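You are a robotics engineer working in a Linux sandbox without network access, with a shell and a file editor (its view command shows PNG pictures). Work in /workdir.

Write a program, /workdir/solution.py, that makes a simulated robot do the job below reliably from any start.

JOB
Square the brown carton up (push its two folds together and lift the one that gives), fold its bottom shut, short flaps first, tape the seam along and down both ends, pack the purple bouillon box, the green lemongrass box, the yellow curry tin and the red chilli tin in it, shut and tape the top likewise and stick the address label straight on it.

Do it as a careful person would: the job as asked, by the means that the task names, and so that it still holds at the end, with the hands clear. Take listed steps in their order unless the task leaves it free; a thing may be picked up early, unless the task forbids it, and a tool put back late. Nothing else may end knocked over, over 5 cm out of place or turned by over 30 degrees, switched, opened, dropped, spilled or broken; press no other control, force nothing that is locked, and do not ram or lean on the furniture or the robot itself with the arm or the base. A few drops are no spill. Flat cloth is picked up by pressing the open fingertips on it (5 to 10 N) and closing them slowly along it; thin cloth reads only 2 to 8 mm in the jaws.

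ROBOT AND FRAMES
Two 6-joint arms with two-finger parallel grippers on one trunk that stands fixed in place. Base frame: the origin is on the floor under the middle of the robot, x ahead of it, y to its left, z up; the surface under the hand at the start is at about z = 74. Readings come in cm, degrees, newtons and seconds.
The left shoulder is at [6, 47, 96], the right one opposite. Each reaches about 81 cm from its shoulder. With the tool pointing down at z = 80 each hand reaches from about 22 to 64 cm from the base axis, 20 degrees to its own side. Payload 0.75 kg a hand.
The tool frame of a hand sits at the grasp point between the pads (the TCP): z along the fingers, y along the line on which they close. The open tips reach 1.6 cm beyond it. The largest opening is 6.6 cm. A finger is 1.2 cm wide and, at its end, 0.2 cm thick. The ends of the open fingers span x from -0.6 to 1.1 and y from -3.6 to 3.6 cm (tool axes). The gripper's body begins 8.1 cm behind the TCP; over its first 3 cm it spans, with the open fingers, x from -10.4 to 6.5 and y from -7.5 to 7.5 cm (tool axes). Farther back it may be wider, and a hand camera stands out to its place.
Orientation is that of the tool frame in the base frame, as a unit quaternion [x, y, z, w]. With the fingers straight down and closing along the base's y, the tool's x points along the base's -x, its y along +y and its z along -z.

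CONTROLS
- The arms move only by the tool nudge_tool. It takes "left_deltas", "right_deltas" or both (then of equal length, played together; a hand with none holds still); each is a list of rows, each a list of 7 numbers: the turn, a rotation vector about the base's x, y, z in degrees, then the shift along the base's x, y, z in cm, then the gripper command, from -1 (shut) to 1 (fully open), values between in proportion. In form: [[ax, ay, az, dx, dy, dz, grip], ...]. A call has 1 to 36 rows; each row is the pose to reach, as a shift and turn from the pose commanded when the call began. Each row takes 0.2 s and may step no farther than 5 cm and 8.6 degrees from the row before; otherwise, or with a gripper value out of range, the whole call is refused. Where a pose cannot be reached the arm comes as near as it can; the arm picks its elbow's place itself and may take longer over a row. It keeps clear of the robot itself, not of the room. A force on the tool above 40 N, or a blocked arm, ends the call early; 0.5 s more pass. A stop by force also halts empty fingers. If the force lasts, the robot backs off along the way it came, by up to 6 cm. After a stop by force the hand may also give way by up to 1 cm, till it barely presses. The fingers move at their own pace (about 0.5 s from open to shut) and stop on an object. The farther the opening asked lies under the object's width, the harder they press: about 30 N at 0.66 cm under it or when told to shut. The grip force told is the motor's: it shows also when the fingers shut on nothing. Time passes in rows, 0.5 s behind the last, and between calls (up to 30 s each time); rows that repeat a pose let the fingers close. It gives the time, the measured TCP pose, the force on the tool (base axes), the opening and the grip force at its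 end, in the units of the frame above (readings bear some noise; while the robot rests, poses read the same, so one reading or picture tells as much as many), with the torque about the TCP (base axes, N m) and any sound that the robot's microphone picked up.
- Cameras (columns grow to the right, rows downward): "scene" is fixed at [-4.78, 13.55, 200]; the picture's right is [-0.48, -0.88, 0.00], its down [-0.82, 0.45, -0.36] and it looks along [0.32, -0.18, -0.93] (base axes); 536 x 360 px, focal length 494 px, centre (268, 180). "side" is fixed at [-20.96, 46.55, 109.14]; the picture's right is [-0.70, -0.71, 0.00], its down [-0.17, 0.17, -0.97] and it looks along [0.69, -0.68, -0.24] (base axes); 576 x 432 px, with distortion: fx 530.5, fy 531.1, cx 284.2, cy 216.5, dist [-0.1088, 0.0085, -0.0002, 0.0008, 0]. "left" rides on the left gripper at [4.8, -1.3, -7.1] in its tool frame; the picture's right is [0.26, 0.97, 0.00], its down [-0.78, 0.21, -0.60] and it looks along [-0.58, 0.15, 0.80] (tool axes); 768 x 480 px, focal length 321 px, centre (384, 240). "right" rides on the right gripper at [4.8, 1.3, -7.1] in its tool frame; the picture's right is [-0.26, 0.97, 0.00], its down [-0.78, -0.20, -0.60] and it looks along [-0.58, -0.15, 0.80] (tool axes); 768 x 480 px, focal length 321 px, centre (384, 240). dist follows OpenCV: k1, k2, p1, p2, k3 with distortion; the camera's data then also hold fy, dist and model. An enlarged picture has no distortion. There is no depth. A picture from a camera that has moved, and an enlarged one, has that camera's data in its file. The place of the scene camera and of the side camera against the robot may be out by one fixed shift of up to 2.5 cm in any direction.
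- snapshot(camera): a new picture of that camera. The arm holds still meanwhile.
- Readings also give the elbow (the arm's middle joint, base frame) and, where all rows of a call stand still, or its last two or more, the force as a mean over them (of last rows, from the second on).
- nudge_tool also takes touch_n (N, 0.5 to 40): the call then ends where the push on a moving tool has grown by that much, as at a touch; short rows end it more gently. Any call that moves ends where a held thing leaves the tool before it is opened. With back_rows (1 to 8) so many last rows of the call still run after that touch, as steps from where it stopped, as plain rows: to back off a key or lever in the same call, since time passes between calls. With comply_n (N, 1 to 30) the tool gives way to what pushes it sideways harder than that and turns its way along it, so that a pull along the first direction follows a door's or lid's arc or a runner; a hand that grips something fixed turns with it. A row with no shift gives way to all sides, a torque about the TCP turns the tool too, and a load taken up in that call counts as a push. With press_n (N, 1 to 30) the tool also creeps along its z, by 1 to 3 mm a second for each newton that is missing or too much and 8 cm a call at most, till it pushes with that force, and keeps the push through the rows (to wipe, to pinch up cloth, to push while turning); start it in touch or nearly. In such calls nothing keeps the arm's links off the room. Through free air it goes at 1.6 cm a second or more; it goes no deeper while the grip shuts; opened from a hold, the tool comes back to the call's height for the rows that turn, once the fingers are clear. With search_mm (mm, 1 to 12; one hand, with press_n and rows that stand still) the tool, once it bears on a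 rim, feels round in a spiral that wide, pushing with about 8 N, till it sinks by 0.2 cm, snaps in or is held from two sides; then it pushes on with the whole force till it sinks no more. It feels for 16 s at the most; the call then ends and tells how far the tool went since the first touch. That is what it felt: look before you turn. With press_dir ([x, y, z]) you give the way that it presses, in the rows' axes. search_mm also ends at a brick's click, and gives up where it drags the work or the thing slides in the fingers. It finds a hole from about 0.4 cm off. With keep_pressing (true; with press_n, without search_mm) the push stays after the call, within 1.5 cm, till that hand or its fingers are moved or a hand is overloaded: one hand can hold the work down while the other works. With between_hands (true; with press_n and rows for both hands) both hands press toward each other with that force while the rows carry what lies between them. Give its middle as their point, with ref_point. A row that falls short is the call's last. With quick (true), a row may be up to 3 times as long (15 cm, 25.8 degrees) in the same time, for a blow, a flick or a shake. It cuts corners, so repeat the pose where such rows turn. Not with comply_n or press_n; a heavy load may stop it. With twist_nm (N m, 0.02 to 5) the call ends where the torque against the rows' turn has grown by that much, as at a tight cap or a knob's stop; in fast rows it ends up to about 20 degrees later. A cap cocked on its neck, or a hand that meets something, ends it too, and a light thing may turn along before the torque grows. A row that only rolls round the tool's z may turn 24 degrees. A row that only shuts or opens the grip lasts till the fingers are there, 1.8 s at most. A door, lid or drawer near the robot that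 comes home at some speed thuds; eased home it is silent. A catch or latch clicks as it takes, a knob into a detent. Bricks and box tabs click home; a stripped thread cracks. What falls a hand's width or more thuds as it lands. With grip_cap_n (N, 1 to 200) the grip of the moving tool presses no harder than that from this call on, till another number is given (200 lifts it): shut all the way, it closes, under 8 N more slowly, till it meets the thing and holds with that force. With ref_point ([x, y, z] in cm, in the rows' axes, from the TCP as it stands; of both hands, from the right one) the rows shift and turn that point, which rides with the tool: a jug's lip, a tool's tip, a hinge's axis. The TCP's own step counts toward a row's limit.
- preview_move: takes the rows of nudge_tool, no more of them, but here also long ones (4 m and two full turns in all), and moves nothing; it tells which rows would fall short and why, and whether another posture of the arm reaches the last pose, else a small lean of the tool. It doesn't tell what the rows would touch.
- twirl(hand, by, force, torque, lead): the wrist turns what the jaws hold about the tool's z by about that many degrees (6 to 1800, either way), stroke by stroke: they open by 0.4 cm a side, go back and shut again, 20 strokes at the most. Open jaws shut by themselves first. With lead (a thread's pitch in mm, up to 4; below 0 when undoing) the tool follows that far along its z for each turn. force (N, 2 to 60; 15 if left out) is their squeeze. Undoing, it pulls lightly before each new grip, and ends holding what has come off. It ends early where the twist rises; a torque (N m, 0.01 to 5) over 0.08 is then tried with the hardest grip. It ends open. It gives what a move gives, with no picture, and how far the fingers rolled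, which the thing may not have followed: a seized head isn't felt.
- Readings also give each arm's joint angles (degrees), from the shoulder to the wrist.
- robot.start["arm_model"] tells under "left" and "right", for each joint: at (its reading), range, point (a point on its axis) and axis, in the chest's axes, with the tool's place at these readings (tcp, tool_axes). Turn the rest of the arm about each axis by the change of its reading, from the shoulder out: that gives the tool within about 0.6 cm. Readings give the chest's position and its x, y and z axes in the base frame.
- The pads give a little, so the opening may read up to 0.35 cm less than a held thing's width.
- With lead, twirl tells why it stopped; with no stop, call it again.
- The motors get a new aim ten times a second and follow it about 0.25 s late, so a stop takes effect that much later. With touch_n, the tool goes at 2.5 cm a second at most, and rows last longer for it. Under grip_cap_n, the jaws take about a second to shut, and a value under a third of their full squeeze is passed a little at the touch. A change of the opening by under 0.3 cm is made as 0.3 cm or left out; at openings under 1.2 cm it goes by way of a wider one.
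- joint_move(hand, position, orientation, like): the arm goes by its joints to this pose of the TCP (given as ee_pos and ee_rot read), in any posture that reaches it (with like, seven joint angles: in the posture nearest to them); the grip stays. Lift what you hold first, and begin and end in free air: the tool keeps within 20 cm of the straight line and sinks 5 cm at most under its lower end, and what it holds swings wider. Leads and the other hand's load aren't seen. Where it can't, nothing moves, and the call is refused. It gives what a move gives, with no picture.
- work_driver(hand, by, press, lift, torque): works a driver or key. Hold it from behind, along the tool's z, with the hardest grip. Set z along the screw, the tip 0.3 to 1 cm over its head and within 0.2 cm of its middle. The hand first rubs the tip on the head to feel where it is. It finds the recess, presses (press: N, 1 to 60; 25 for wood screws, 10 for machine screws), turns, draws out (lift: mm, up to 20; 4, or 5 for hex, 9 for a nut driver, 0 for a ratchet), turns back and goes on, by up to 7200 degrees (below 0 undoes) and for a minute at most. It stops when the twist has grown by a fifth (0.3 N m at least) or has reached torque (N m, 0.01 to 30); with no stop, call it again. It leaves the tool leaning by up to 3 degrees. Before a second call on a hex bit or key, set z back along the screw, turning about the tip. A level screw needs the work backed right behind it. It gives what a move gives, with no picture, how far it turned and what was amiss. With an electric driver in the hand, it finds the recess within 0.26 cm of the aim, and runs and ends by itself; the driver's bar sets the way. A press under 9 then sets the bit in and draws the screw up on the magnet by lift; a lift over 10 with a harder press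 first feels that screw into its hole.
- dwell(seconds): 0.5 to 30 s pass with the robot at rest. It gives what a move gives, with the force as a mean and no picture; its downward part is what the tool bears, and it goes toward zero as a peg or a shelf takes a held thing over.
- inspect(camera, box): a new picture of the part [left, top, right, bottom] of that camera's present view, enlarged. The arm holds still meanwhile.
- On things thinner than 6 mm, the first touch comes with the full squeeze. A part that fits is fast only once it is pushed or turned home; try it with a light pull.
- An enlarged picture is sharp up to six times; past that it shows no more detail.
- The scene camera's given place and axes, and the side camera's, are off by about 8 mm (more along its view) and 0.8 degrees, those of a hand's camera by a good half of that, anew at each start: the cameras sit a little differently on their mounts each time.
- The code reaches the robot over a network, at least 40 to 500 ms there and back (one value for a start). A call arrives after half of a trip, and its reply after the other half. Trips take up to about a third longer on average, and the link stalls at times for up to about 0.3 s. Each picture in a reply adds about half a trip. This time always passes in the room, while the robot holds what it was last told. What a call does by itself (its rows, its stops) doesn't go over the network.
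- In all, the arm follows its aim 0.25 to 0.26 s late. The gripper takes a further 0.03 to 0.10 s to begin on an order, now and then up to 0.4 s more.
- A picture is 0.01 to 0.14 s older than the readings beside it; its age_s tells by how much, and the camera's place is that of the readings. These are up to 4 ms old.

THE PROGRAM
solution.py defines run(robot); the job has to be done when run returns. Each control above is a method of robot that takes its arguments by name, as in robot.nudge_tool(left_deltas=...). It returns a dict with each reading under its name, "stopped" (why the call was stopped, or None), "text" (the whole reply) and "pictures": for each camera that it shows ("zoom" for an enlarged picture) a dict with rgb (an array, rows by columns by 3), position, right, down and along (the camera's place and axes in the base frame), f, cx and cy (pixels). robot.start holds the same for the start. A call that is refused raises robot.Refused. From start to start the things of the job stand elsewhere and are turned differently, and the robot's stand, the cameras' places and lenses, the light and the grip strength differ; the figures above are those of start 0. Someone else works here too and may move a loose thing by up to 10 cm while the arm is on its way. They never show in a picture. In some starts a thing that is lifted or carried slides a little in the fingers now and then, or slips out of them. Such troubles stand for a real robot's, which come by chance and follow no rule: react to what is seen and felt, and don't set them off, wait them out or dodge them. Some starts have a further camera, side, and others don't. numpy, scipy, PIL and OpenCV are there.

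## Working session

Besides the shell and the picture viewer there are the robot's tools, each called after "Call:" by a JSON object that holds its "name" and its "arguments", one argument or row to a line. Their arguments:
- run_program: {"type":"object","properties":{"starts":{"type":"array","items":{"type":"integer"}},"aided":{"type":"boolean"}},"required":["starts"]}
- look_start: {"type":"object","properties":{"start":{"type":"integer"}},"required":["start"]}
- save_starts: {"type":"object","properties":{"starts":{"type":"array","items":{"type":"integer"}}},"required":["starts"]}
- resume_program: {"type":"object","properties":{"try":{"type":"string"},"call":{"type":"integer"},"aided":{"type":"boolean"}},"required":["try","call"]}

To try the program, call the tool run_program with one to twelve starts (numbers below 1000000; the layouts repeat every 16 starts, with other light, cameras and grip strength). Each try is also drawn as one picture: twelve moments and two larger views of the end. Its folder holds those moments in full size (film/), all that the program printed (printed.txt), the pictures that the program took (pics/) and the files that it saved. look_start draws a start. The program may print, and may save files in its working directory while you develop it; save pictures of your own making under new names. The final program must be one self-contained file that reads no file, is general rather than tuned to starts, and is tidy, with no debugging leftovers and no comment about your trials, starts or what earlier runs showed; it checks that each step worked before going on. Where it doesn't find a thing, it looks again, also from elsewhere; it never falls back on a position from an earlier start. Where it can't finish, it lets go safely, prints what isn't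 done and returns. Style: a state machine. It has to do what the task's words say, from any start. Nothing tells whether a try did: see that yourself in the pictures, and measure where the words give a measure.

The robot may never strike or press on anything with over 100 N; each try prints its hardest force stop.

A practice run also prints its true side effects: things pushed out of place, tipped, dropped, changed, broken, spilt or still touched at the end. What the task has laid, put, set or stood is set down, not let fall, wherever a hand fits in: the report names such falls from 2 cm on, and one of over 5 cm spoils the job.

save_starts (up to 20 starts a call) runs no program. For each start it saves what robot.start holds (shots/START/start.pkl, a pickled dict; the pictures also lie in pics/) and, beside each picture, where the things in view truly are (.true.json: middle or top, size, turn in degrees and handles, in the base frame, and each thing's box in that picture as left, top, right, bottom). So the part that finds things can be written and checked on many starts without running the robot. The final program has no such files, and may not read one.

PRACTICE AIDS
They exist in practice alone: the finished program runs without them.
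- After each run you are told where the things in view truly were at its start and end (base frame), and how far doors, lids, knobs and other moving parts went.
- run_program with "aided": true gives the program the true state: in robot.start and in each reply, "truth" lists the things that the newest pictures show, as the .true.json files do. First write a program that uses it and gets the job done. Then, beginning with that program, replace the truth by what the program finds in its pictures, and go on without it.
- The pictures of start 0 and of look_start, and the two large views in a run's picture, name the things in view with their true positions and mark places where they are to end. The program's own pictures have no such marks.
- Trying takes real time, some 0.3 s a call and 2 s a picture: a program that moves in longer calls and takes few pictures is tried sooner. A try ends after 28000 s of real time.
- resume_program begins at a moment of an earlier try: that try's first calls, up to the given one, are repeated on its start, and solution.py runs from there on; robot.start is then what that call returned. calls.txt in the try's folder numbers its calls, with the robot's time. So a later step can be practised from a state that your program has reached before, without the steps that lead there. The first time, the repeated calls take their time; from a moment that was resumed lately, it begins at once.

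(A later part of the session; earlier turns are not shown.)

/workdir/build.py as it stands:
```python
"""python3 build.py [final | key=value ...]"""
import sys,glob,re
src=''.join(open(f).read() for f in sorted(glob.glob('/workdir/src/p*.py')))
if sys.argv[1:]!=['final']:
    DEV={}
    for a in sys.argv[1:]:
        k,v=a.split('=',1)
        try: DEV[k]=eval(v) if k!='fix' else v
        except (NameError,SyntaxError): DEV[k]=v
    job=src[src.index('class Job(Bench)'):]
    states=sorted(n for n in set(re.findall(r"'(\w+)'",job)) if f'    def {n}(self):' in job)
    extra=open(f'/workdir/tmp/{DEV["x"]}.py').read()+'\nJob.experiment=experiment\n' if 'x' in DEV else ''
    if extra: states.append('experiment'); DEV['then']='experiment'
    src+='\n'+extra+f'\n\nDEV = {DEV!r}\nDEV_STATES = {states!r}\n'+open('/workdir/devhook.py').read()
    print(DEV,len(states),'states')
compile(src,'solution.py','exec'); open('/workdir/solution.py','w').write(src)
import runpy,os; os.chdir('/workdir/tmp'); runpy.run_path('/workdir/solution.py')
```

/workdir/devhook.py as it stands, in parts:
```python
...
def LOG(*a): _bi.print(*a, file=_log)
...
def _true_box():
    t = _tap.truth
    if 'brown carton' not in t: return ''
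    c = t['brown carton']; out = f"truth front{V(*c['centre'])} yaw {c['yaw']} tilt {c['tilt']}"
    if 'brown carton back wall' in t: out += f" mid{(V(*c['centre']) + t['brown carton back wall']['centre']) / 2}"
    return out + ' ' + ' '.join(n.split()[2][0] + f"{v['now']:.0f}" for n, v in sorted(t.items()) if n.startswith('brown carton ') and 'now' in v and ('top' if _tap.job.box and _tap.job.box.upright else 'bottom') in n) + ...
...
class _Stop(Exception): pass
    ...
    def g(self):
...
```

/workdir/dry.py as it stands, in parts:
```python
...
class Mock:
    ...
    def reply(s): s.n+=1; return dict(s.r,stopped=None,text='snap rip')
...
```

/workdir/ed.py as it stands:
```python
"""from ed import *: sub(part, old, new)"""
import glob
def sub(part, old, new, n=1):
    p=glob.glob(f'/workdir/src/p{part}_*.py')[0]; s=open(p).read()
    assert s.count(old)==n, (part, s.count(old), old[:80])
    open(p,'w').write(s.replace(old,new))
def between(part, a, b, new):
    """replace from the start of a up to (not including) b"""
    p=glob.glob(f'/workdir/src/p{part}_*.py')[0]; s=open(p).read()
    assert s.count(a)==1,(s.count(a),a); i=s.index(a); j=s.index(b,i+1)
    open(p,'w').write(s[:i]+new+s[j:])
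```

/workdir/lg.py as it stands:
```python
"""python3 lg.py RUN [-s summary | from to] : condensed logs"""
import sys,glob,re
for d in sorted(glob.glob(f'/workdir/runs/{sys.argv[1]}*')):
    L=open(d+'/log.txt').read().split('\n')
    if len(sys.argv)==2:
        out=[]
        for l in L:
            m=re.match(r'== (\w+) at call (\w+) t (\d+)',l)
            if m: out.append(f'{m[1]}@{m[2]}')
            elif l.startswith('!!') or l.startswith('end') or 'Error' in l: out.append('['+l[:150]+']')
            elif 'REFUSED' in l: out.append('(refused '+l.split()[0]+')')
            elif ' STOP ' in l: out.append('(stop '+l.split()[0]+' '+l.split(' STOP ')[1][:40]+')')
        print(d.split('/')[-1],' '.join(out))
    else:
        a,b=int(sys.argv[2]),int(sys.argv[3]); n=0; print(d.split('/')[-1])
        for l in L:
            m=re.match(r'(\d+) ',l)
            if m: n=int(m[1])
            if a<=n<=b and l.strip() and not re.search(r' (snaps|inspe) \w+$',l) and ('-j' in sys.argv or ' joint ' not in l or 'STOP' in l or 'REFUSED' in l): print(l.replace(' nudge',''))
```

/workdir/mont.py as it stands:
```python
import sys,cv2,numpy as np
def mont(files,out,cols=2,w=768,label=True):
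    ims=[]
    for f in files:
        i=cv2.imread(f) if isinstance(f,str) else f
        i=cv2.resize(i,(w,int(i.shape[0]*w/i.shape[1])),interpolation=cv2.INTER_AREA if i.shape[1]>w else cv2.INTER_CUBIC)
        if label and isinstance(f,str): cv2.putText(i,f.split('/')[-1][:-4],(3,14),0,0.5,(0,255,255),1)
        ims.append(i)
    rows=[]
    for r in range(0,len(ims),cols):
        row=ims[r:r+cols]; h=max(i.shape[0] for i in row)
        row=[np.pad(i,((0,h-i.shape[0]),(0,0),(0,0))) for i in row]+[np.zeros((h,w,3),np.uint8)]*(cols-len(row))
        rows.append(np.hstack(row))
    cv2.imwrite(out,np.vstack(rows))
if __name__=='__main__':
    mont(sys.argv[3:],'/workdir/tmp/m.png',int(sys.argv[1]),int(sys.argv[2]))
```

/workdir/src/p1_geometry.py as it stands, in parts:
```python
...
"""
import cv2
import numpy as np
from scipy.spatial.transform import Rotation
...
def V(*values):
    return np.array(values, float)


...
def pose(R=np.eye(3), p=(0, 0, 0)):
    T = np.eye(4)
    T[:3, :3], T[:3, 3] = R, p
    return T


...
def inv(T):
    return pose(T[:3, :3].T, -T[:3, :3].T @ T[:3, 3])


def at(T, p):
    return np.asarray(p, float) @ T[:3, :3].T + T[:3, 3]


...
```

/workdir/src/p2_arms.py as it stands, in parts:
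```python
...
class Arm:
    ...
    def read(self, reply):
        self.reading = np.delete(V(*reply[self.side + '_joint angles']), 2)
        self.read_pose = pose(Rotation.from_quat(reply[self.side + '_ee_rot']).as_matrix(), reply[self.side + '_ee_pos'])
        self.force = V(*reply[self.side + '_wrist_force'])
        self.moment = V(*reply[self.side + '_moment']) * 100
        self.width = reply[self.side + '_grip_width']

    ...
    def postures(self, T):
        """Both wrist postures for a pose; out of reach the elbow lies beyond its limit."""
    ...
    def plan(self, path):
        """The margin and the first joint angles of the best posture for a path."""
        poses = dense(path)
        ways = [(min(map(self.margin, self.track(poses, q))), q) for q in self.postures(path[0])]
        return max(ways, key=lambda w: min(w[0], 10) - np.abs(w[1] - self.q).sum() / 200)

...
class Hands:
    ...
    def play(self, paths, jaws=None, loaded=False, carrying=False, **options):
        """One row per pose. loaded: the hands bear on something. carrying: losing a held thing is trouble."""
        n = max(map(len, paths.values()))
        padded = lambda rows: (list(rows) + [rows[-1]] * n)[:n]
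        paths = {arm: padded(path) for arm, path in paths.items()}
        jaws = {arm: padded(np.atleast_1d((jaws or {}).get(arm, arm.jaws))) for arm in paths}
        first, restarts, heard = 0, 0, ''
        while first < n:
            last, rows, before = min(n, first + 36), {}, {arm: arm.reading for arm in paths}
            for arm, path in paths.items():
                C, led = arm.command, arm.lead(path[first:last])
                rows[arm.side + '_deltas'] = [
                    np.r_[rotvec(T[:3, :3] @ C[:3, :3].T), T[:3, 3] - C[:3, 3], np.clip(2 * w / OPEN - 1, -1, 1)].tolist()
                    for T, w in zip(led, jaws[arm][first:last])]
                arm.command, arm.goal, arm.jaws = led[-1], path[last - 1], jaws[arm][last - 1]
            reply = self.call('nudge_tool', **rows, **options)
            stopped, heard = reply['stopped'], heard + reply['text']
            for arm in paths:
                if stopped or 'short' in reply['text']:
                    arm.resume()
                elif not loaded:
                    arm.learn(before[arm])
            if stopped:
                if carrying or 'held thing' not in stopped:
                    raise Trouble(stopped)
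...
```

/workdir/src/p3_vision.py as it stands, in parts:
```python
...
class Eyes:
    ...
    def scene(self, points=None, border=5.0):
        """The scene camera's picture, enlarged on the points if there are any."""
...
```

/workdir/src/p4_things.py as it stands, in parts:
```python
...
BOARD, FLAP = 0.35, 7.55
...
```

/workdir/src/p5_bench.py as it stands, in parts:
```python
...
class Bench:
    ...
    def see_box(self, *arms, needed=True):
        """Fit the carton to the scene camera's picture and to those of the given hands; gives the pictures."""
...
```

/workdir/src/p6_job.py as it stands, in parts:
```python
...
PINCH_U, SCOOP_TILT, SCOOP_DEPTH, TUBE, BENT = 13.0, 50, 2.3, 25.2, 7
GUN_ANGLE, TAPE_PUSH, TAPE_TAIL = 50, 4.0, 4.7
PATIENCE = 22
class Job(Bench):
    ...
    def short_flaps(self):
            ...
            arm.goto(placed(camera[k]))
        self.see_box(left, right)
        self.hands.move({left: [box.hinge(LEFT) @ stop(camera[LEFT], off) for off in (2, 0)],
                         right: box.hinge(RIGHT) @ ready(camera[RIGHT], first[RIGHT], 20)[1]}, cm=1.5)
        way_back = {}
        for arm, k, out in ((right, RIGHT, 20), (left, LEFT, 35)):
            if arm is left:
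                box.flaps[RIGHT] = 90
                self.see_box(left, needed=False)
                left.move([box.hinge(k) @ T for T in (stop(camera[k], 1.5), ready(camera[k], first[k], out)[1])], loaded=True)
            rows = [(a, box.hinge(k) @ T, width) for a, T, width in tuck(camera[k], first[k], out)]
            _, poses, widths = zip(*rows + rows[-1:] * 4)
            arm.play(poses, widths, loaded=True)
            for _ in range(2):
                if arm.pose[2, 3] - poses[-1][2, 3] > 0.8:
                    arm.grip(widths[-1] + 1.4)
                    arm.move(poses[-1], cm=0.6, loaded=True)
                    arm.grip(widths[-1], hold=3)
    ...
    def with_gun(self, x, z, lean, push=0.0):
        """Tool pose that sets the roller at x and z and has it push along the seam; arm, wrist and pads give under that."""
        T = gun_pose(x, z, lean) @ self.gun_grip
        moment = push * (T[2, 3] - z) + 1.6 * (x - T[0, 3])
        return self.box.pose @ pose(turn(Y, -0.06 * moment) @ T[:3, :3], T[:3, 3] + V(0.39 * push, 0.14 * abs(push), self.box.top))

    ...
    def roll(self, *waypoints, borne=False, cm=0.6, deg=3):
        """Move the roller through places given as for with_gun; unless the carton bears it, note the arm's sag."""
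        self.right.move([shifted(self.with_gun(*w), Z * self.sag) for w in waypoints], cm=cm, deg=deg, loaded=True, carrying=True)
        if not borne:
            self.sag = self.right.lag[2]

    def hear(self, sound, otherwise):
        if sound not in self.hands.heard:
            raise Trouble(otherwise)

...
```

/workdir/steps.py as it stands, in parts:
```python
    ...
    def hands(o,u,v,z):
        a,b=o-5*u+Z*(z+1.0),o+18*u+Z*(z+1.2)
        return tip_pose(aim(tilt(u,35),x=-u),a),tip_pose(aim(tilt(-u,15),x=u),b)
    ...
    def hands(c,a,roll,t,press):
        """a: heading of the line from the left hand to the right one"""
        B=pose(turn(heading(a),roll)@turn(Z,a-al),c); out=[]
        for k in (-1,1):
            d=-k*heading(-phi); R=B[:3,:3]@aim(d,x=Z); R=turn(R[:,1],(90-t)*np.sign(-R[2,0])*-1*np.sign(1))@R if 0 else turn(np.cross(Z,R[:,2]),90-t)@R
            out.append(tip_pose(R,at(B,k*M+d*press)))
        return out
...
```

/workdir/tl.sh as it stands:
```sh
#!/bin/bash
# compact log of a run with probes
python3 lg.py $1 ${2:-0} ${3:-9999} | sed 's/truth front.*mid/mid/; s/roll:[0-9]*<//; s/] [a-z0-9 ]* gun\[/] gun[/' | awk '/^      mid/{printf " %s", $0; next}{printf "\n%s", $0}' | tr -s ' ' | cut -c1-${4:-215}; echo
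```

```bash
cd /workdir && ls runs | grep -E '09[4-9]'; ./tl.sh 096_start36 | grep -v 'fit\|inspe' | head -50 | cut -c1-200; ls tmp/x*.py
```

```text
094_start36
095_start36
096_start36
097_start34
098_start34
099_start34

096_start36
resumed /workdir/runs/093_start36/job_424.5_tape.pkl [ 0. -0. 0.]
== experiment at call 223 t 0 cpu 0
224 426s swivel:1952<experiment:1972 R2 tip[58.6 -28.9 112.5] lag[-0 0 1.3] a2 F[11 0 -3] w2.19 M[9 16 17]
 grip 7.2
225 430s swivel:1954<experiment:1972 R15 tip[58.1 -29.3 112.2] lag[-0 -0.1 0.7] a1 F[-16 -2 -13] w2.19 M[24 4 3]
226 431s swivel:1955<experiment:1972 R2 tip[58.1 -29.4 112.2] lag[-0.1 -0 0.8] a1 F[-8 -1 -8] w2.16 M[25 8 3]
 grip 32.5
227 434s swivel:1959<experiment:1972 R6 tip[58.2 -29.4 111.6] lag[-0.1 -0 1.5] a2 F[16 3 3] w2.16 M[-15 7 4]
 alpha 36.31254080949684 [-6.5 -2.7 -0.8]
230 437s swivel:1959<experiment:1972 R4 tip[58.4 -29 112.8] lag[-0 -0 0.9] a1 F[-14 -2 -11] w2.16 M[15 4 2]
 alpha 36.347965936504444 [-6.5 -2.7 -0.8]
233 441s experiment:1973 L3 tip[37 -13.7 92.2] lag[-0.6 1.1 -4.6] a5 F[-0 0 23] w4.51
234 443s experiment:1974 R7 tip[59.5 -30.1 106.5] lag[-0 0.2 0.9] a1 F[1 1 -1] w2.16 M[3 -19 -10]
235 446s experiment:1975 R7 tip[59.4 -30 101.1] lag[0.2 0.1 0.9] a2 F[-0 0 -0] w2.16 M[-17 -5 10]
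236 447s go:1967<experiment:1976 R3 tip[58.5 -29.7 100.7] lag[-0.1 0.8 1.4] a1 F[16 0 -1] w2.16 M[-1 -22 6]
 x 12.5 z -8 push 0 yaw 0 roll 0 lag [-0.6 0.5 1.4] rot [-1.4 -0. 0.3]
237 449s go:1967<experiment:1976 R2 tip[58.4 -29.6 100.6] lag[-0.3 1.1 1.5] a2 F[7 -1 -4] w2.16 M[-6 -68 -4]
 x 12.5 z -8 push -1 yaw 0 roll 0 lag [-0.9 0.7 1.5] rot [-1.4 -1.1 0.4]
238 450s go:1967<experiment:1976 R2 tip[58.3 -29.6 100.7] lag[-0.4 1.4 1.4] a2 F[3 -2 -4] w2.16 M[3 -83 -3]
 x 12.5 z -8 push -2 yaw 0 roll 0 lag [-1.2 0.8 1.4] rot [-1.1 -1.9 0.6]
239 452s go:1967<experiment:1976 R2 tip[58.3 -29.5 100.8] lag[-0.6 1.6 1.3] a3 F[7 -3 -2] w2.19 M[-13 -95 -1]
 x 12.5 z -8 push -3 yaw 0 roll 0 lag [-1.5 0.9 1.3] rot [-0.9 -2.4 0.6]
240 453s go:1967<experiment:1976 R2 tip[58.2 -29.3 100.8] lag[-0.6 1.8 1.3] a3 F[3 -3 -2] w2.21 M[-11 -113 3]
 x 12.5 z -8 push -4 yaw 0 roll 0 lag [-1.7 1. 1.3] rot [-0.7 -2.9 0.8]
241 456s go:1967<experiment:1980 R6 tip[60.1 -29.4 102.4] lag[0 0.1 0.9] a1 F[-15 -0 -7] w2.19 M[18 -6 -14]
 x 14.3 z -6.8 push 0 yaw 5 roll 0 lag [-0. 0.1 0.9] rot [-1. 0.5 0. ]
242 458s go:1967<experiment:1980 R6 tip[58.4 -28.7 101.8] lag[-0.9 2.3 1.5] a3 F[21 -3 -1] w2.25 M[-29 -100 12]
 x 12.5 z -6.8 push -5 yaw 5 roll 0 lag [-2.1 1.2 1.5] rot [-0.9 -2.5 -0. ]
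243 460s go:1967<experiment:1980 R6 tip[60 -29.4 102.4] lag[0.1 0.1 0.9] a1 F[-14 -1 -8] w2.19 M[9 1 1]
 x 14.3 z -6.8 push 0 yaw 5 roll 0 lag [0. 0.1 0.9] rot [-1.1 0.4 -0.1]
244 462s go:1967<experiment:1980 R5 tip[59.3 -30.8 103 ] lag[-0 0 1.5] a2 F[17 1 -2] w2.19 M[1 13 5]
 x 14.3 z -5.6 push 0 yaw -5 roll 0 lag [-0. -0. 1.5] rot [-1.7 1. 0.8]
245 465s go:1967<experiment:1980 R6 tip[57.8 -29.8 103.1] lag[-0.8 2.1 1.4] a3 F[18 -4 -3] w2.23 M[-27 -107 15]
 x 12.5 z -5.6 push -5 yaw -5 roll 0 lag [-1.9 1.1 1.4] rot [-1.1 -3.1 0.6]
246 467s go:1967<experiment:1980 R6 tip[59.3 -30.9 103.6] lag[0 0.1 0.9] a1 F[-4 -1 -6] w2.19 M[-2 13 9]
 x 14.3 z -5.6 push 0 yaw -5 roll 0 lag [-0.1 0.1 0.9] rot [-0.8 0.3 0.1]
247 469s go:1967<experiment:1980 R6 tip[60.5 -28.8 104.8] lag[-0 0.2 0.9] a1 F[-18 -2 -10] w2.19 M[4 -20 -12]
 x 14.3 z -4.3999999999999995 push 0 yaw 10 roll 0 lag [-0.2 0.2 0.9] rot [-1. -0.4 -0.3]
248 472s go:1967<experiment:1980 R6 tip[58.8 -28.2 104.1] lag[-1.1 2.4 1.6] a3 F[24 -2 1] w2.25 M[-31 -104 16] | heard: rip
 x 12.5 z -4.3999999999999995 push -5 yaw 10 roll 0 lag [-2.4 1.1 1.6] rot [-1.1 -2.3 -0.7]
249 474s go:1967<experiment:1980 R6 tip[60.5 -28.8 104.8] lag[-0 0.2 0.9] a1 F[-18 -1 -10] w2.19 M[15 -4 -3]
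 x 14.3 z -4.3999999999999995 push 0 yaw 10 roll 0 lag [-0.2 0.2 0.9] rot [-0.9 0.4 -0.1]
250 476s go:1967<experiment:1980 R8 tip[58.8 -31.5 105.4] lag[-0 0 1.4] a2 F[16 1 -1] w2.19 M[2 10 10]
 x 14.3 z -3.1999999999999993 push 0 yaw -10 roll 0 lag [-0. 0. 1.4] rot [-1.6 0.6 1. ]
251 479s go:1967<experiment:1980 R6 tip[57.4 -30.5 105.6] lag[-0.7 2.2 1.3] a3 F[17 -4 -0] w2.23 M[-34 -95 14] | heard: rip
 x 12.5 z -3.1999999999999993 push -5 yaw -10 roll 0 lag [-1.9 1.2 1.3] rot [-1.4 -2.8 0.3]
252 481s go:1967<experiment:1980 R6 tip[58.7 -31.6 106.1] lag[0.1 0.1 0.8] a1 F[-7 -0 -6] w2.19 M[-1 1 2]
 x 14.3 z -3.1999999999999993 push 0 yaw -10 roll 0 lag [0. 0.1 0.8] rot [-1.2 0.2 0.1]
tmp/x1.py
tmp/x2.py
tmp/x3.py
tmp/x4.py
tmp/x5.py
```

```bash
cd /workdir && ./tl.sh 096_start36 253 400 | grep -v 'fit\|inspe' | grep -v '^ x' | cut -c1-170 | head -40;  ./tl.sh 096_start36 253 400 | grep '^ x' | cut -c1-80 | head -40; cat tmp/x5.py
```

```text
096_start36
253 484s go:1967<experiment:1980 R10 tip[59.6 -28 106.5] lag[1.1 0.3 1.6] a1 F[-7 -1 -6] w2.19 M[4 -16 -13]
254 486s go:1967<experiment:1980 R6 tip[59.1 -27.6 107 ] lag[-1.3 2.4 1.1] a3 F[2 -4 -6] w2.28 M[10 -134 -3]
255 488s go:1967<experiment:1980 R6 tip[59.6 -27.9 105.8] lag[1.1 0.1 2.3] a2 F[-0 1 -5] w2.19 M[18 -4 -2]
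256 492s go:1967<experiment:1980 R11 tip[58.3 -32.2 108 ] lag[-0.1 0.1 1.3] a2 F[16 1 -1] w2.19 M[2 11 13]
257 494s go:1967<experiment:1980 R6 tip[57 -31 108] lag[-0.7 2.1 1.3] a3 F[17 -2 -1] w2.23 M[-36 -89 6] | heard: rip
258 496s go:1967<experiment:1980 R6 tip[58.2 -32.1 108.4] lag[0.1 0 0.9] a1 F[-12 -0 -9] w2.21 M[16 -5 -9]
260 504s experiment:1982 R30 tip[49.7 -21.6 114.2] lag[-0 -0 1.1] a2 F[11 6 2] w2.16 M[-14 20 4]
261 506s go:1967<experiment:1983 R3 tip[49.6 -21.7 113.5] lag[0 0 0.8] a1 F[10 5 2] w2.16 M[-23 20 -1] | heard: rip
262 507s go:1967<experiment:1983 R2 tip[49.6 -21.7 113.5] lag[0.1 0.1 0.4] a1 F[8 4 5] w2.16 M[-31 15 -2]
263 509s go:1967<experiment:1983 R2 tip[49.6 -21.7 113.5] lag[0.1 0.1 0.1] a1 F[7 3 6] w2.16 M[-32 18 2]
264 510s go:1967<experiment:1983 R2 tip[49.6 -21.8 113.5] lag[0.2 0.1 -0.2] a1 F[8 4 8] w2.16 M[-32 13 0]
265 512s go:1967<experiment:1983 R2 tip[49.4 -21.8 113.5] lag[0.3 0.1 -0.5] a0 F[7 3 9] w2.16 M[-36 9 1]
266 514s go:1967<experiment:1987 R5 tip[47.7 -21.8 114.3] lag[0 0 1] a2 F[9 4 2] w2.16 M[-16 6 -2]
267 516s go:1967<experiment:1987 R5 tip[47.6 -21.8 113.5] lag[0.2 0 -0.8] a1 F[4 2 9] w2.16 M[-30 25 -1] | heard: rip
269 518s go:1967<experiment:1987 R5 tip[47.7 -21.8 114.5] lag[0.1 -0 0.8] a1 F[-7 -5 -10] w2.16 M[13 12 1]
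270 521s go:1967<experiment:1987 R6 tip[48.3 -18.7 114.3] lag[0.1 -0.1 0.7] a1 F[-9 -7 -11] w2.16 M[21 14 2]
271 523s go:1967<experiment:1987 R5 tip[48.2 -18.9 113.3] lag[0.3 0.1 -0.8] a1 F[6 4 10] w2.16 M[-37 25 2] | heard: rip
273 526s go:1967<experiment:1987 R5 tip[48.4 -18.8 114.2] lag[-0 -0.1 0.8] a1 F[-8 -6 -11] w2.16 M[26 10 1]
274 528s go:1967<experiment:1987 R7 tip[44.7 -21.1 114.4] lag[0.1 0 0.9] a2 F[8 5 0] w2.16 M[-24 11 1]
275 530s go:1967<experiment:1987 R5 tip[44.5 -21.2 113.5] lag[0.3 0.2 -0.7] a1 F[4 4 8] w2.16 M[-26 20 5]
277 533s go:1967<experiment:1987 R5 tip[44.7 -21.1 114.5] lag[0 0 0.8] a1 F[-5 -2 -8] w2.16 M[9 16 0]
278 536s go:1967<experiment:1987 R9 tip[46.9 -15.8 114 ] lag[0.2 -0.2 0.8] a1 F[-8 -6 -11] w2.16 M[27 16 3]
279 538s go:1967<experiment:1987 R5 tip[46.8 -16 113.2] lag[0.4 0 -0.9] a1 F[6 5 11] w2.16 M[-39 30 3] | heard: rip
281 541s go:1967<experiment:1987 R5 tip[46.9 -15.8 114 ] lag[0.2 -0.2 0.8] a1 F[-8 -7 -12] w2.16 M[23 4 -4]
282 544s go:1967<experiment:1987 R11 tip[41.5 -20.4 114.4] lag[0.2 0.1 0.8] a2 F[7 5 0] w2.16 M[-23 11 0]
283 546s go:1967<experiment:1987 R5 tip[41.4 -20.4 113.4] lag[0.3 0.1 -0.8] a1 F[4 3 8] w2.16 M[-21 19 -1] | heard: rip
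285 549s go:1967<experiment:1987 R5 tip[41.5 -20.3 114.3] lag[0.2 -0 0.8] a1 F[-6 -4 -9] w2.16 M[12 12 -6]
286 552s go:1967<experiment:1987 R12 tip[45.8 -13 113.8] lag[0.1 -0.1 0.7] a1 F[-10 -8 -12] w2.16 M[28 20 3]
287 554s go:1967<experiment:1987 R5 tip[45.6 -13.4 112.9] lag[0.3 0.2 -1 ] a1 F[7 6 13] w2.16 M[-41 9 -1] | heard: rip
289 557s go:1967<experiment:1987 R5 tip[45.8 -13.1 113.6] lag[0 -0.1 0.8] a1 F[-9 -8 -12] w2.16 M[28 1 -2]
!! The carton is packed, taped and labelled.
end t 557 cpu 1

 x 14.3 z -1.9999999999999993 push 0 yaw 15 roll 0 lag [0.7 0.9 1.6] rot [-1. 0.
 x 12.5 z -1.9999999999999993 push -5 yaw 15 roll 0 lag [-2.5 1.1 1.1] rot [ 0.2
 x 14.3 z -1.9999999999999993 push 0 yaw 15 roll 0 lag [0.7 0.8 2.3] rot [-1.8 1
 x 14.3 z -0.7999999999999994 push 0 yaw -15 roll 0 lag [-0.1 0. 1.3] rot [-1.4 
 x 12.5 z -0.7999999999999994 push -5 yaw -15 roll 0 lag [-1.9 1.1 1.3] rot [-1.
 x 14.3 z -0.7999999999999994 push 0 yaw -15 roll 0 lag [0.1 0.1 0.9] rot [-0.9 
 x 10.0 z 1.6 push 0 yaw 0 roll 0 lag [0. 0.1 0.8] rot [-1.1 0.8 -0.4]
 x 10.0 z 1.2 push 0 yaw 0 roll 0 lag [0. 0.1 0.4] rot [-0.6 0.6 -0.5]
 x 10.0 z 0.9 push 0 yaw 0 roll 0 lag [0. 0.1 0.1] rot [-0.1 0.5 -0.4]
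 x 10.0 z 0.6 push 0 yaw 0 roll 0 lag [ 0. 0.2 -0.2] rot [ 0.2 0.2 -0.5]
 x 10.0 z 0.3 push 0 yaw 0 roll 0 lag [ 0.1 0.3 -0.5] rot [ 0.5 -0. -0.2]
 x 8.6 z 2.6 push 0 yaw 0 roll 4 lag [-0. 0. 1.] rot [-1.8 0.5 0.1]
 x 8.6 z 0 push 0 yaw 0 roll 4 lag [ 0.2 0.1 -0.8] rot [ 0.9 0.2 -0.3]
 x 8.6 z 2.6 push 0 yaw 0 roll 4 lag [0.1 0. 0.8] rot [-1.2 0.6 -0.1]
 x 7.2 z 2.6 push 0 yaw 0 roll -4 lag [0.1 0. 0.7] rot [-0.8 0.6 0.2]
 x 7.2 z 0 push 0 yaw 0 roll -4 lag [ 0.1 0.2 -0.8] rot [ 0.8 0.2 -0.3]
 x 7.2 z 2.6 push 0 yaw 0 roll -4 lag [ 0. -0.1 0.8] rot [-1.2 0.5 -0.1]
 x 5.8 z 2.6 push 0 yaw 0 roll 8 lag [0. 0.1 0.9] rot [-1.2 0.7 -0.5]
 x 5.8 z 0 push 0 yaw 0 roll 8 lag [ 0.1 0.3 -0.7] rot [ 1.1 0.4 -0.9]
 x 5.8 z 2.6 push 0 yaw 0 roll 8 lag [0. 0.1 0.8] rot [-1.2 0.5 -0.1]
 x 4.4 z 2.6 push 0 yaw 0 roll -8 lag [ 0.3 -0. 0.8] rot [-1. 0.4 0.1]
 x 4.4 z 0 push 0 yaw 0 roll -8 lag [ 0.3 0.3 -0.9] rot [ 1. -0. -0.]
 x 4.4 z 2.6 push 0 yaw 0 roll -8 lag [ 0.2 -0. 0.8] rot [-0.8 0.6 0. ]
 x 3.0 z 2.6 push 0 yaw 0 roll 12 lag [0. 0.2 0.8] rot [-1.6 0.7 -0.4]
 x 3.0 z 0 push 0 yaw 0 roll 12 lag [ 0.2 0.3 -0.8] rot [ 1.1 0.5 -0.7]
 x 3.0 z 2.6 push 0 yaw 0 roll 12 lag [0.1 0.1 0.8] rot [-1.2 0.6 0.1]
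 x 1.6 z 2.6 push 0 yaw 0 roll -12 lag [ 0.1 -0.1 0.7] rot [-0.9 0.5 0.2]
 x 1.6 z 0 push 0 yaw 0 roll -12 lag [ 0.1 0.3 -1. ] rot [ 1. -0.2 -0.2]
 x 1.6 z 2.6 push 0 yaw 0 roll -12 lag [ 0.1 -0.1 0.8] rot [-0.8 0.3 -0.2]
def experiment(self):
    left, right = self.hands.arms; box = self.box
    def truth(tag):
        s = self.eyes.scene(box.points, 6); cv2.imwrite(f'y_{_tap.n}.jpg', s.rgb[..., ::-1]); g = _tap.truth.get('red tape gun')
        B = box.pose[:3, :3]
        if g: LOG('      ', tag, 'lag', B.T @ right.lag, 'centre', at(inv(box.pose @ pose(p=Z * box.top)), V(*g['centre'])), g['yaw'], g['tilt'], _true_box())
    def go(*ws, cm=0.8):
        right.move([shifted(self.with_gun(x, z, 5), Z * self.sag + box.pose[:3, 1] * y) for x, y, z in ws], cm=cm, deg=4, loaded=True, carrying=True)
    left.shift(-Z * 1.2, cm=1, loaded=True)
    go((10, 0, 3), cm=1.5); self.sag = right.lag[2]; truth('free')
    x = 10
    for y in (-2.6, -2.1, -1.6, -1.1, -0.6, 3.2, 2.7, 2.2, 1.7, 1.2):
        go((x, y, 2.6), (x, y, -0.3), (x - 0.8, y, -0.3)); truth(y)
        go((x - 0.8, y, 2.6)); x -= 0.8
    go((16, 0, 4), cm=1.5); truth('end')
```

```bash
cd /workdir && python3 - <<'EOF'
from ed import *
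sub(2,"stopped, heard = reply['stopped'], heard + reply['text']","stopped = reply['stopped']\n            heard.update(re.findall(r'\\w+', reply['text'].partition('heard:')[2].partition('\\n')[0]))")
sub(2,"first, restarts, heard = 0, 0, ''","first, restarts, heard = 0, 0, set()")
EOF
head -22 src/p1_geometry.py; grep -m3 -n -B2 -A2 'heard' runs/100_start33/calls.txt | cut -c1-300
cat > tmp/x6.py <<'EOF'
def experiment(self):
    left, right = self.hands.arms; box = self.box; end = 11 + BOARD + 1.2
    def truth(tag):
        s = self.eyes.scene(box.points, 9); cv2.imwrite(f'y_{_tap.n}.jpg', s.rgb[..., ::-1]); g = _tap.truth.get('red tape gun')
        B = box.pose[:3, :3]
        if g: LOG('      ', tag, 'lag', B.T @ right.lag, 'centre', at(inv(box.pose @ pose(p=Z * box.top)), V(*g['centre'])), g['yaw'], g['tilt'], _true_box())
    self.roll((end + 2.5, -3.5, -12), cm=1.2)
    for z, lean in ((-4.7, -22), (-3.4, -12), (-2.1, -2), (-0.9, -22)):
        LOG('margin', right.plan([self.with_gun(end + 1, z, lean), self.with_gun(end, z, lean, -4)])[0])
        self.roll((end + 1.2, z, lean), cm=1.2); truth('free')
        for push in (1, 2, 3, 4, 5, 6, 7):
            self.roll((end, z, lean, -push), borne=True); LOG('   z', z, 'lean', lean, 'push', push, self.hands.heard)
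            if 'rip' in self.hands.heard: break
        truth('pushed')
        self.roll((end + 1.2, z, lean), cm=1.2)
EOF
python3 - <<'EOF'
s=open('/workdir/src/p1_geometry.py').read()
if 'import re' not in s:
    s=s.replace('import cv2\n','import re\n\nimport cv2\n',1); open('/workdir/src/p1_geometry.py','w').write(s)
EOF
python3 build.py src=100_start33 call=264 state=tape x=x6
```

```text
"""Erects a carton, tapes its bottom, packs it, tapes its top and labels it.

Lengths are in cm and angles in degrees; a pose is a 4 x 4 matrix in the base frame.
The job is a state machine (class Job). It first calibrates both arms and the scene
camera against the flat carton and then works from models fitted to the pictures.
"""
import cv2
import numpy as np
from scipy.spatial.transform import Rotation

X, Y, Z = np.eye(3)
TABLE = 74.0
TIP = 1.6
OPEN = 6.6


class Trouble(Exception):
    """A step did not work."""


# ------------------------------------------------------------------ geometry

{'src': '100_start33', 'call': 264, 'state': 'tape', 'x': 'x6', 'then': 'experiment'} 20 states
```

```bash
cd /workdir && sed -i "s/            if 'rip' in self.hands.heard: break/            if 'rip' in self.hands.heard: LOG({k: v for k, v in _tap.last.items() if 'hear' in k or 'sound' in k}); break/" tmp/x6.py && python3 build.py src=100_start33 call=264 state=tape x=x6
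```

```text
{'src': '100_start33', 'call': 264, 'state': 'tape', 'x': 'x6', 'then': 'experiment'} 20 states
```

Call:
{"name": "resume_program", "arguments": {
  "try": "100_start33",
  "call": 264,
  "aided": true
}}

```text
start 33: the program ran to its end; ended at 445 s after 40 calls; force stops 0; side effects: kit carton back bottom is still touched; kit carton front bottom is still touched; kit gun is still touched; picture: runs/101_start33/film.png
truly, at the start (base frame, cm): brown carton middle [32.6, -17.5, 74.2], turned -98.0 degrees; purple bouillon box middle [30.4, 2.6, 75.6], turned 13.0 degrees; brown carton inside top [28.1, -16.8, 81.8], turned -98.0 degrees; green lemongrass box middle [33.7, 12.2, 75.7], turned -3.0 degrees; yellow curry tin middle [43.0, 2.7, 75.9], turned -91.0 degrees; red chilli tin middle [45.0, 14.2, 75.8], turned 139.0 degrees; address label middle [57.8, 9.5, 81.5], turned -85.0 degrees; brown carton back wall middle [30.5, -32.3, 75.1], turned to 178.0 degrees (shut 90.0, open 0.0); brown carton left wall middle [33.0, -14.0, 74.8], turned to 2.0 degrees (shut 90.0, open 0.0); brown carton front top flap middle [41.4, -18.7, 74.2], turned to 0.0 degrees (shut 90.0, open 0.0); brown carton back top flap middle [39.3, -33.5, 75.1], turned to 0.0 degrees (shut 90.0, open 0.0); brown carton left top flap middle [41.4, -15.1, 74.8], turned to 0.0 degrees (shut 90.0, open 0.0); brown carton right wall middle [30.0, -35.8, 74.4], turned to 2.0 degrees (shut 90.0, open 0.0); brown carton right top flap middle [38.5, -36.9, 74.4], turned to -0.0 degrees (shut 90.0, open 0.0); brown carton front bottom flap middle [23.7, -16.2, 74.2], turned to 0.0 degrees (shut 90.0, open 0.0); brown carton back bottom flap middle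 [21.7, -31.1, 75.1], turned to 0.0 degrees (shut 90.0, open 0.0)
truly, at the end (base frame, cm): brown carton middle [37.1, -20.6, 86.6], turned -39.0 degrees; purple bouillon box middle [30.4, 2.6, 75.6], turned 13.0 degrees; brown carton inside top [41.9, -14.6, 91.1], turned -39.0 degrees; green lemongrass box middle [33.7, 12.2, 75.7], turned -3.0 degrees; yellow curry tin middle [44.5, 4.4, 75.9], turned -91.0 degrees; red chilli tin middle [45.0, 14.2, 75.8], turned 139.0 degrees; address label middle [57.8, 9.5, 81.5], turned -85.0 degrees; brown carton left bottom flap middle [36.4, -10.3, 91.2], turned to 91.2 degrees (shut 90.0, open 0.0); brown carton front bottom flap middle [39.5, -17.6, 91.7], turned to 90.3 degrees (shut 90.0, open 0.0); brown carton back bottom flap middle [44.9, -12.1, 91.7], turned to 90.4 degrees (shut 90.0, open 0.0); brown carton left wall middle [33.6, -7.7, 86.6], turned to 87.4 degrees (shut 90.0, open 0.0); red tape gun middle [60.2, -29.6, 101.9], turned 136.0 degrees; brown carton back wall middle [47.3, -9.1, 86.6], turned to 92.6 degrees (shut 90.0, open 0.0); brown carton right bottom flap middle [48.0, -19.4, 90.9], turned to 95.6 degrees (shut 90.0, open 0.0); brown carton left top flap middle [33.6, -7.7, 78.2], turned to -0.0 degrees (shut 90.0, open 0.0); brown carton front top flap middle [37.2, -20.4, 77.8], turned to 2.5 degrees (shut 90.0, open 0.0)
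truly, parts that move: brown carton back wall turns from 90 (shut) to 0 (open) degrees: 178 at the start, 45 to 178 on the way, 92.6 at the end; brown carton left wall turns from 90 (shut) to 0 (open) degrees: 2 at the start, 2 to 135 on the way, 87.4 at the end; brown carton front top flap turns from 90 (shut) to 0 (open) degrees: 0 at the start, 0 to 11.2 on the way, 2.5 at the end; brown carton back top flap turns from 90 (shut) to 0 (open) degrees: 0 at the start, -0.5 to 1.3 on the way, 0.8 at the end; brown carton left top flap turns from 90 (shut) to 0 (open) degrees: 0 at the start, 0 to 0 on the way, -0 at the end; brown carton right wall turns from 90 (shut) to 0 (open) degrees: 2 at the start, 2 to 135 on the way, 87.4 at the end; brown carton right top flap turns from 90 (shut) to 0 (open) degrees: -0 at the start, -0 to 0.2 on the way, 0.2 at the end; brown carton front bottom flap turns from 90 (shut) to 0 (open) degrees: 0 at the start, -1.5 to 90.3 on the way, 90.3 at the end
The carton is packed, taped and labelled.
```

```bash
cd /workdir && grep -v 'inspe' runs/101_start33/log.txt | sed 's/roll:[0-9]*<experiment:[0-9]* nudge//; s/truth front.*mid/mid/' | cut -c1-170 | awk '/^ +z /{printf " %s", $0; next}{printf "\n%s", $0}' | tr -s ' '; python3 mont.py 4 450 runs/101_start33/y_*.jpg
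```

```text
resumed /workdir/runs/100_start33/job_398.7_tape.pkl [0. 0. 0.]
== experiment at call 264 t 0 cpu 1
265 401s R6 tip[59.3 -27.7 107.2] lag[0 0.2 0.7] a1 F[2 1 -1] w2.17 M[-15 6 16]
margin 44.27414592171323
266 402s R5 tip[60.8 -29 104.4] lag[-0.1 0.4 0.8] a1 F[-11 1 -6] w2.17 M[0 -28 -13]
 free lag [-0.3 0.2 0.8] centre [23.8 0.3 6.8] 144.0 88 mid[ 42.1 -15. 86.6] b90 f90 l91 r96 sq87
268 404s R4 tip[59.8 -28.4 104.1] lag[-0.2 0.9 1.2] a2 F[16 -0 -2] w2.19 M[-20 -34 16] z -4.7 lean -22 push 1 set()
269 405s R2 tip[59.8 -28.3 104.1] lag[-0.4 1.2 1.2] a2 F[13 -1 -5] w2.19 M[-8 -65 -2] z -4.7 lean -22 push 2 set()
270 406s R2 tip[59.7 -28.3 104 ] lag[-0.5 1.5 1.2] a3 F[15 -1 -3] w2.19 M[-19 -62 19] z -4.7 lean -22 push 3 set()
271 408s R2 tip[59.6 -28.1 104.1] lag[-0.7 1.7 1.2] a3 F[12 -2 -4] w2.20 M[-15 -87 2] z -4.7 lean -22 push 4 set()
272 409s R2 tip[59.5 -28 104.2] lag[-0.7 2 1.1] a4 F[10 -1 -4] w2.24 M[-13 -93 8] | heard: rip z -4.7 lean -22 push 5 {'rip'}
{'heard': 'rip'}
 pushed lag [-1.8 1. 1.1] centre [22.3 0.2 6.5] 143.0 89 mid[ 42.1 -14.9 86.6] b90 f90 l91 r96 sq87
274 411s R4 tip[60.8 -28.9 104.5] lag[-0 0.3 0.8] a1 F[-11 -1 -7] w2.19 M[18 -10 -18]
margin 51.61799589312646
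275 412s R5 tip[58.4 -26.8 106.8] lag[-0.1 0.1 1.2] a2 F[12 1 -3] w2.19 M[-4 14 14]
 free lag [-0.1 0.1 1.2] centre [21.5 0.5 9. ] 143.0 89 mid[ 42.1 -14.9 86.6] b90 f90 l91 r96 sq87
277 414s R4 tip[57.4 -26.2 107.3] lag[-0.2 0.7 1.1] a1 F[13 0 -2] w2.19 M[-3 -5 11] z -3.4 lean -12 push 1 set()
278 415s R2 tip[57.4 -26.2 107.3] lag[-0.4 1 1.1] a2 F[10 -1 -2] w2.19 M[-12 -59 -3] z -3.4 lean -12 push 2 set()
279 416s R2 tip[57.4 -26.2 107.3] lag[-0.6 1.4 1.1] a3 F[4 -2 -4] w2.19 M[-3 -81 -9] z -3.4 lean -12 push 3 set()
280 418s R2 tip[57.3 -26.1 107.3] lag[-0.7 1.7 1.2] a3 F[2 -3 -4] w2.20 M[6 -82 -11] z -3.4 lean -12 push 4 set()
281 419s R2 tip[57.1 -25.9 107.4] lag[-0.7 1.8 1.1] a4 F[5 -2 -1] w2.24 M[-19 -88 0] | heard: rip z -3.4 lean -12 push 5 {'rip'}
{'heard': 'rip'}
 pushed lag [-1.7 0.9 1.1] centre [20.1 0.4 9.5] 142.0 90 mid[ 42.2 -14.9 86.6] b90 f90 l91 r96 sq87
283 420s R4 tip[58.2 -26.8 107.6] lag[0.2 0.2 0.8] a1 F[-9 -2 -7] w2.19 M[4 15 6]
margin 43.55382661896533
284 422s R5 tip[55.9 -24.7 109.2] lag[-0.1 0.2 1.1] a2 F[12 2 -2] w2.19 M[-7 26 8]
 free lag [-0.2 0. 1.1] centre [19.2 0.7 11.5] 100.0 91 mid[ 42.2 -14.9 86.6] b90 f90 l91 r96 sq87
286 424s R4 tip[55 -24.1 109.5] lag[-0.3 0.7 1 ] a1 F[9 1 -4] w2.19 M[19 -17 -8] z -2.1 lean -2 push 1 set()
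287 425s R2 tip[54.9 -24.1 109.5] lag[-0.5 1.1 1 ] a2 F[-3 -3 -9] w2.19 M[18 -44 -13] z -2.1 lean -2 push 2 set()
288 426s R2 tip[54.9 -24.1 109.7] lag[-0.7 1.4 0.8] a3 F[-4 -2 -7] w2.19 M[-1 -73 -9] z -2.1 lean -2 push 3 set()
289 428s R2 tip[54.8 -23.9 109.8] lag[-0.8 1.5 0.7] a3 F[-5 -4 -7] w2.20 M[-4 -94 -13] z -2.1 lean -2 push 4 set()
290 429s R2 tip[54.7 -23.7 109.8] lag[-0.9 1.8 0.7] a4 F[-4 -4 -8] w2.22 M[0 -89 -10] z -2.1 lean -2 push 5 set()
291 430s R2 tip[54.5 -23.5 109.8] lag[-1 1.9 0.7] a4 F[-2 -4 -5] w2.28 M[-24 -78 11] z -2.1 lean -2 push 6 set()
292 431s R2 tip[54.5 -23.4 109.9] lag[-1.2 2.1 0.6] a5 F[-1 -3 -5] w2.32 M[-1 -126 -8] z -2.1 lean -2 push 7 set()
 pushed lag [-2.3 0.9 0.6] centre [17.5 0.8 12.2] -20.0 91 mid[ 42.1 -14.9 86.7] b90 f90 l91 r96 sq87
294 433s R5 tip[55.6 -24.6 109.7] lag[0.2 0.1 0.8] a2 F[-8 -2 -6] w2.19 M[-7 21 8]
margin 37.61772623255101
295 435s R8 tip[61 -29 108.2] lag[-0.2 0.4 0.9] a1 F[-12 -1 -8] w2.19 M[5 -23 -14]
 free lag [-0.4 0.1 0.9] centre [23.9 0.7 10. ] 137.0 90 mid[ 42.2 -14.9 86.6] b90 f90 l91 r96 sq87
297 437s R4 tip[60 -28.4 107.8] lag[-0.4 0.9 1.4] a2 F[17 0 -2] w2.19 M[-12 -34 11] z -0.9 lean -22 push 1 set()
298 438s R2 tip[59.8 -28.3 107.9] lag[-0.5 1.2 1.3] a2 F[4 -1 -6] w2.19 M[4 -76 -22] z -0.9 lean -22 push 2 set()
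299 440s R2 tip[59.8 -28.3 107.8] lag[-0.7 1.5 1.4] a3 F[16 -1 -2] w2.19 M[-17 -71 1] z -0.9 lean -22 push 3 set()
300 441s R2 tip[59.7 -28.1 107.9] lag[-0.7 1.7 1.3] a3 F[5 -1 -6] w2.22 M[-3 -98 -13] z -0.9 lean -22 push 4 set()
301 442s R2 tip[59.6 -28 107.9] lag[-0.9 2 1.3] a3 F[12 -2 -3] w2.24 M[6 -91 -3] z -0.9 lean -22 push 5 set()
302 443s R2 tip[59.5 -27.8 108 ] lag[-1 2.1 1.2] a4 F[17 -2 -2] w2.30 M[-10 -95 -2] | heard: rip z -0.9 lean -22 push 6 {'rip'}
{'heard': 'rip'}
 pushed lag [-2.1 1. 1.2] centre [22.1 0.6 9.7] 135.0 91 mid[ 42.2 -14.9 86.6] b90 f90 l91 r96 sq87
304 445s R5 tip[60.9 -28.9 108.3] lag[-0.2 0.2 0.9] a1 F[-8 -0 -7] w2.19 M[6 4 4]
!! The carton is packed, taped and labelled.
end t 445 cpu 1
```

View /workdir/tmp/m.png

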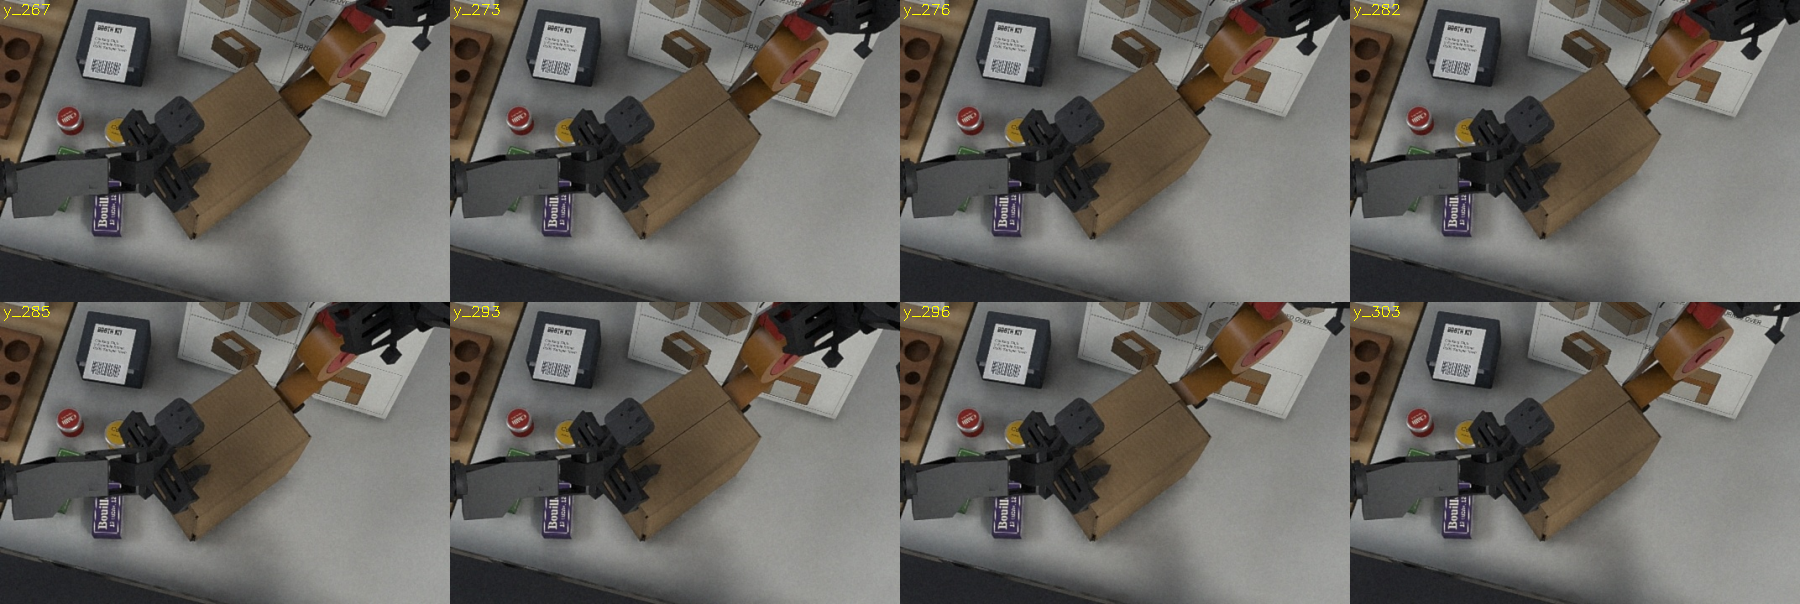

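```bash
cd /workdir
python3 - <<'EOF'
from ed import *
sub(2,"stopped = reply['stopped']\n            heard.update(re.findall(r'\\w+', reply['text'].partition('heard:')[2].partition('\\n')[0]))","stopped, heard = reply['stopped'], heard + str(reply.get('heard'))")
sub(2,"first, restarts, heard = 0, 0, set()","first, restarts, heard = 0, 0, ''")
sub(1,"import re\n\n","")
between(6,"        self.roll((end + 2.5, -3.5, -12)","        self.see_box(left, needed=False)\n        self.roll((10, -1, 5)",
"""        stretched = lambda lean: right.postures(self.with_gun(end + 2, -TAPE_TAIL, lean))[0][2] < 48
        lean = next((lean for lean in range(-42, -15, 3) if not stretched(lean)), -15)
        self.roll((end + 2.5, -3.5, lean), (end + 1, -TAPE_TAIL, lean), cm=1.5, deg=4)
        for push in np.arange(TAPE_PUSH, 9):
            self.roll((end, -TAPE_TAIL, lean, -push), borne=True, cm=0.8)
            if 'rip' in self.hands.heard:
                break
        self.hear('rip', 'the tape did not stick to the right wall')
        self.roll((end, -TAPE_TAIL, lean, -push - 1), (end, 0.3, lean, -push - 1), (end, 2.5, lean), borne=True)
        self.roll((10, 2.5, 5), borne=True, cm=1.5, deg=5)
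""")
sub(6,"GUN_ANGLE, TAPE_PUSH, TAPE_TAIL = 50, 4.0, 4.7","GUN_ANGLE, TAPE_PUSH, TAPE_TAIL = 50, 4.5, 4.7")
EOF
python3 build.py src=100_start33 call=264 state=tape stop=turn_over troubles=0 "probe=('tape',)"
```

```text
{'src': '100_start33', 'call': 264, 'state': 'tape', 'stop': 'turn_over', 'troubles': 0, 'probe': ('tape',)} 19 states
```

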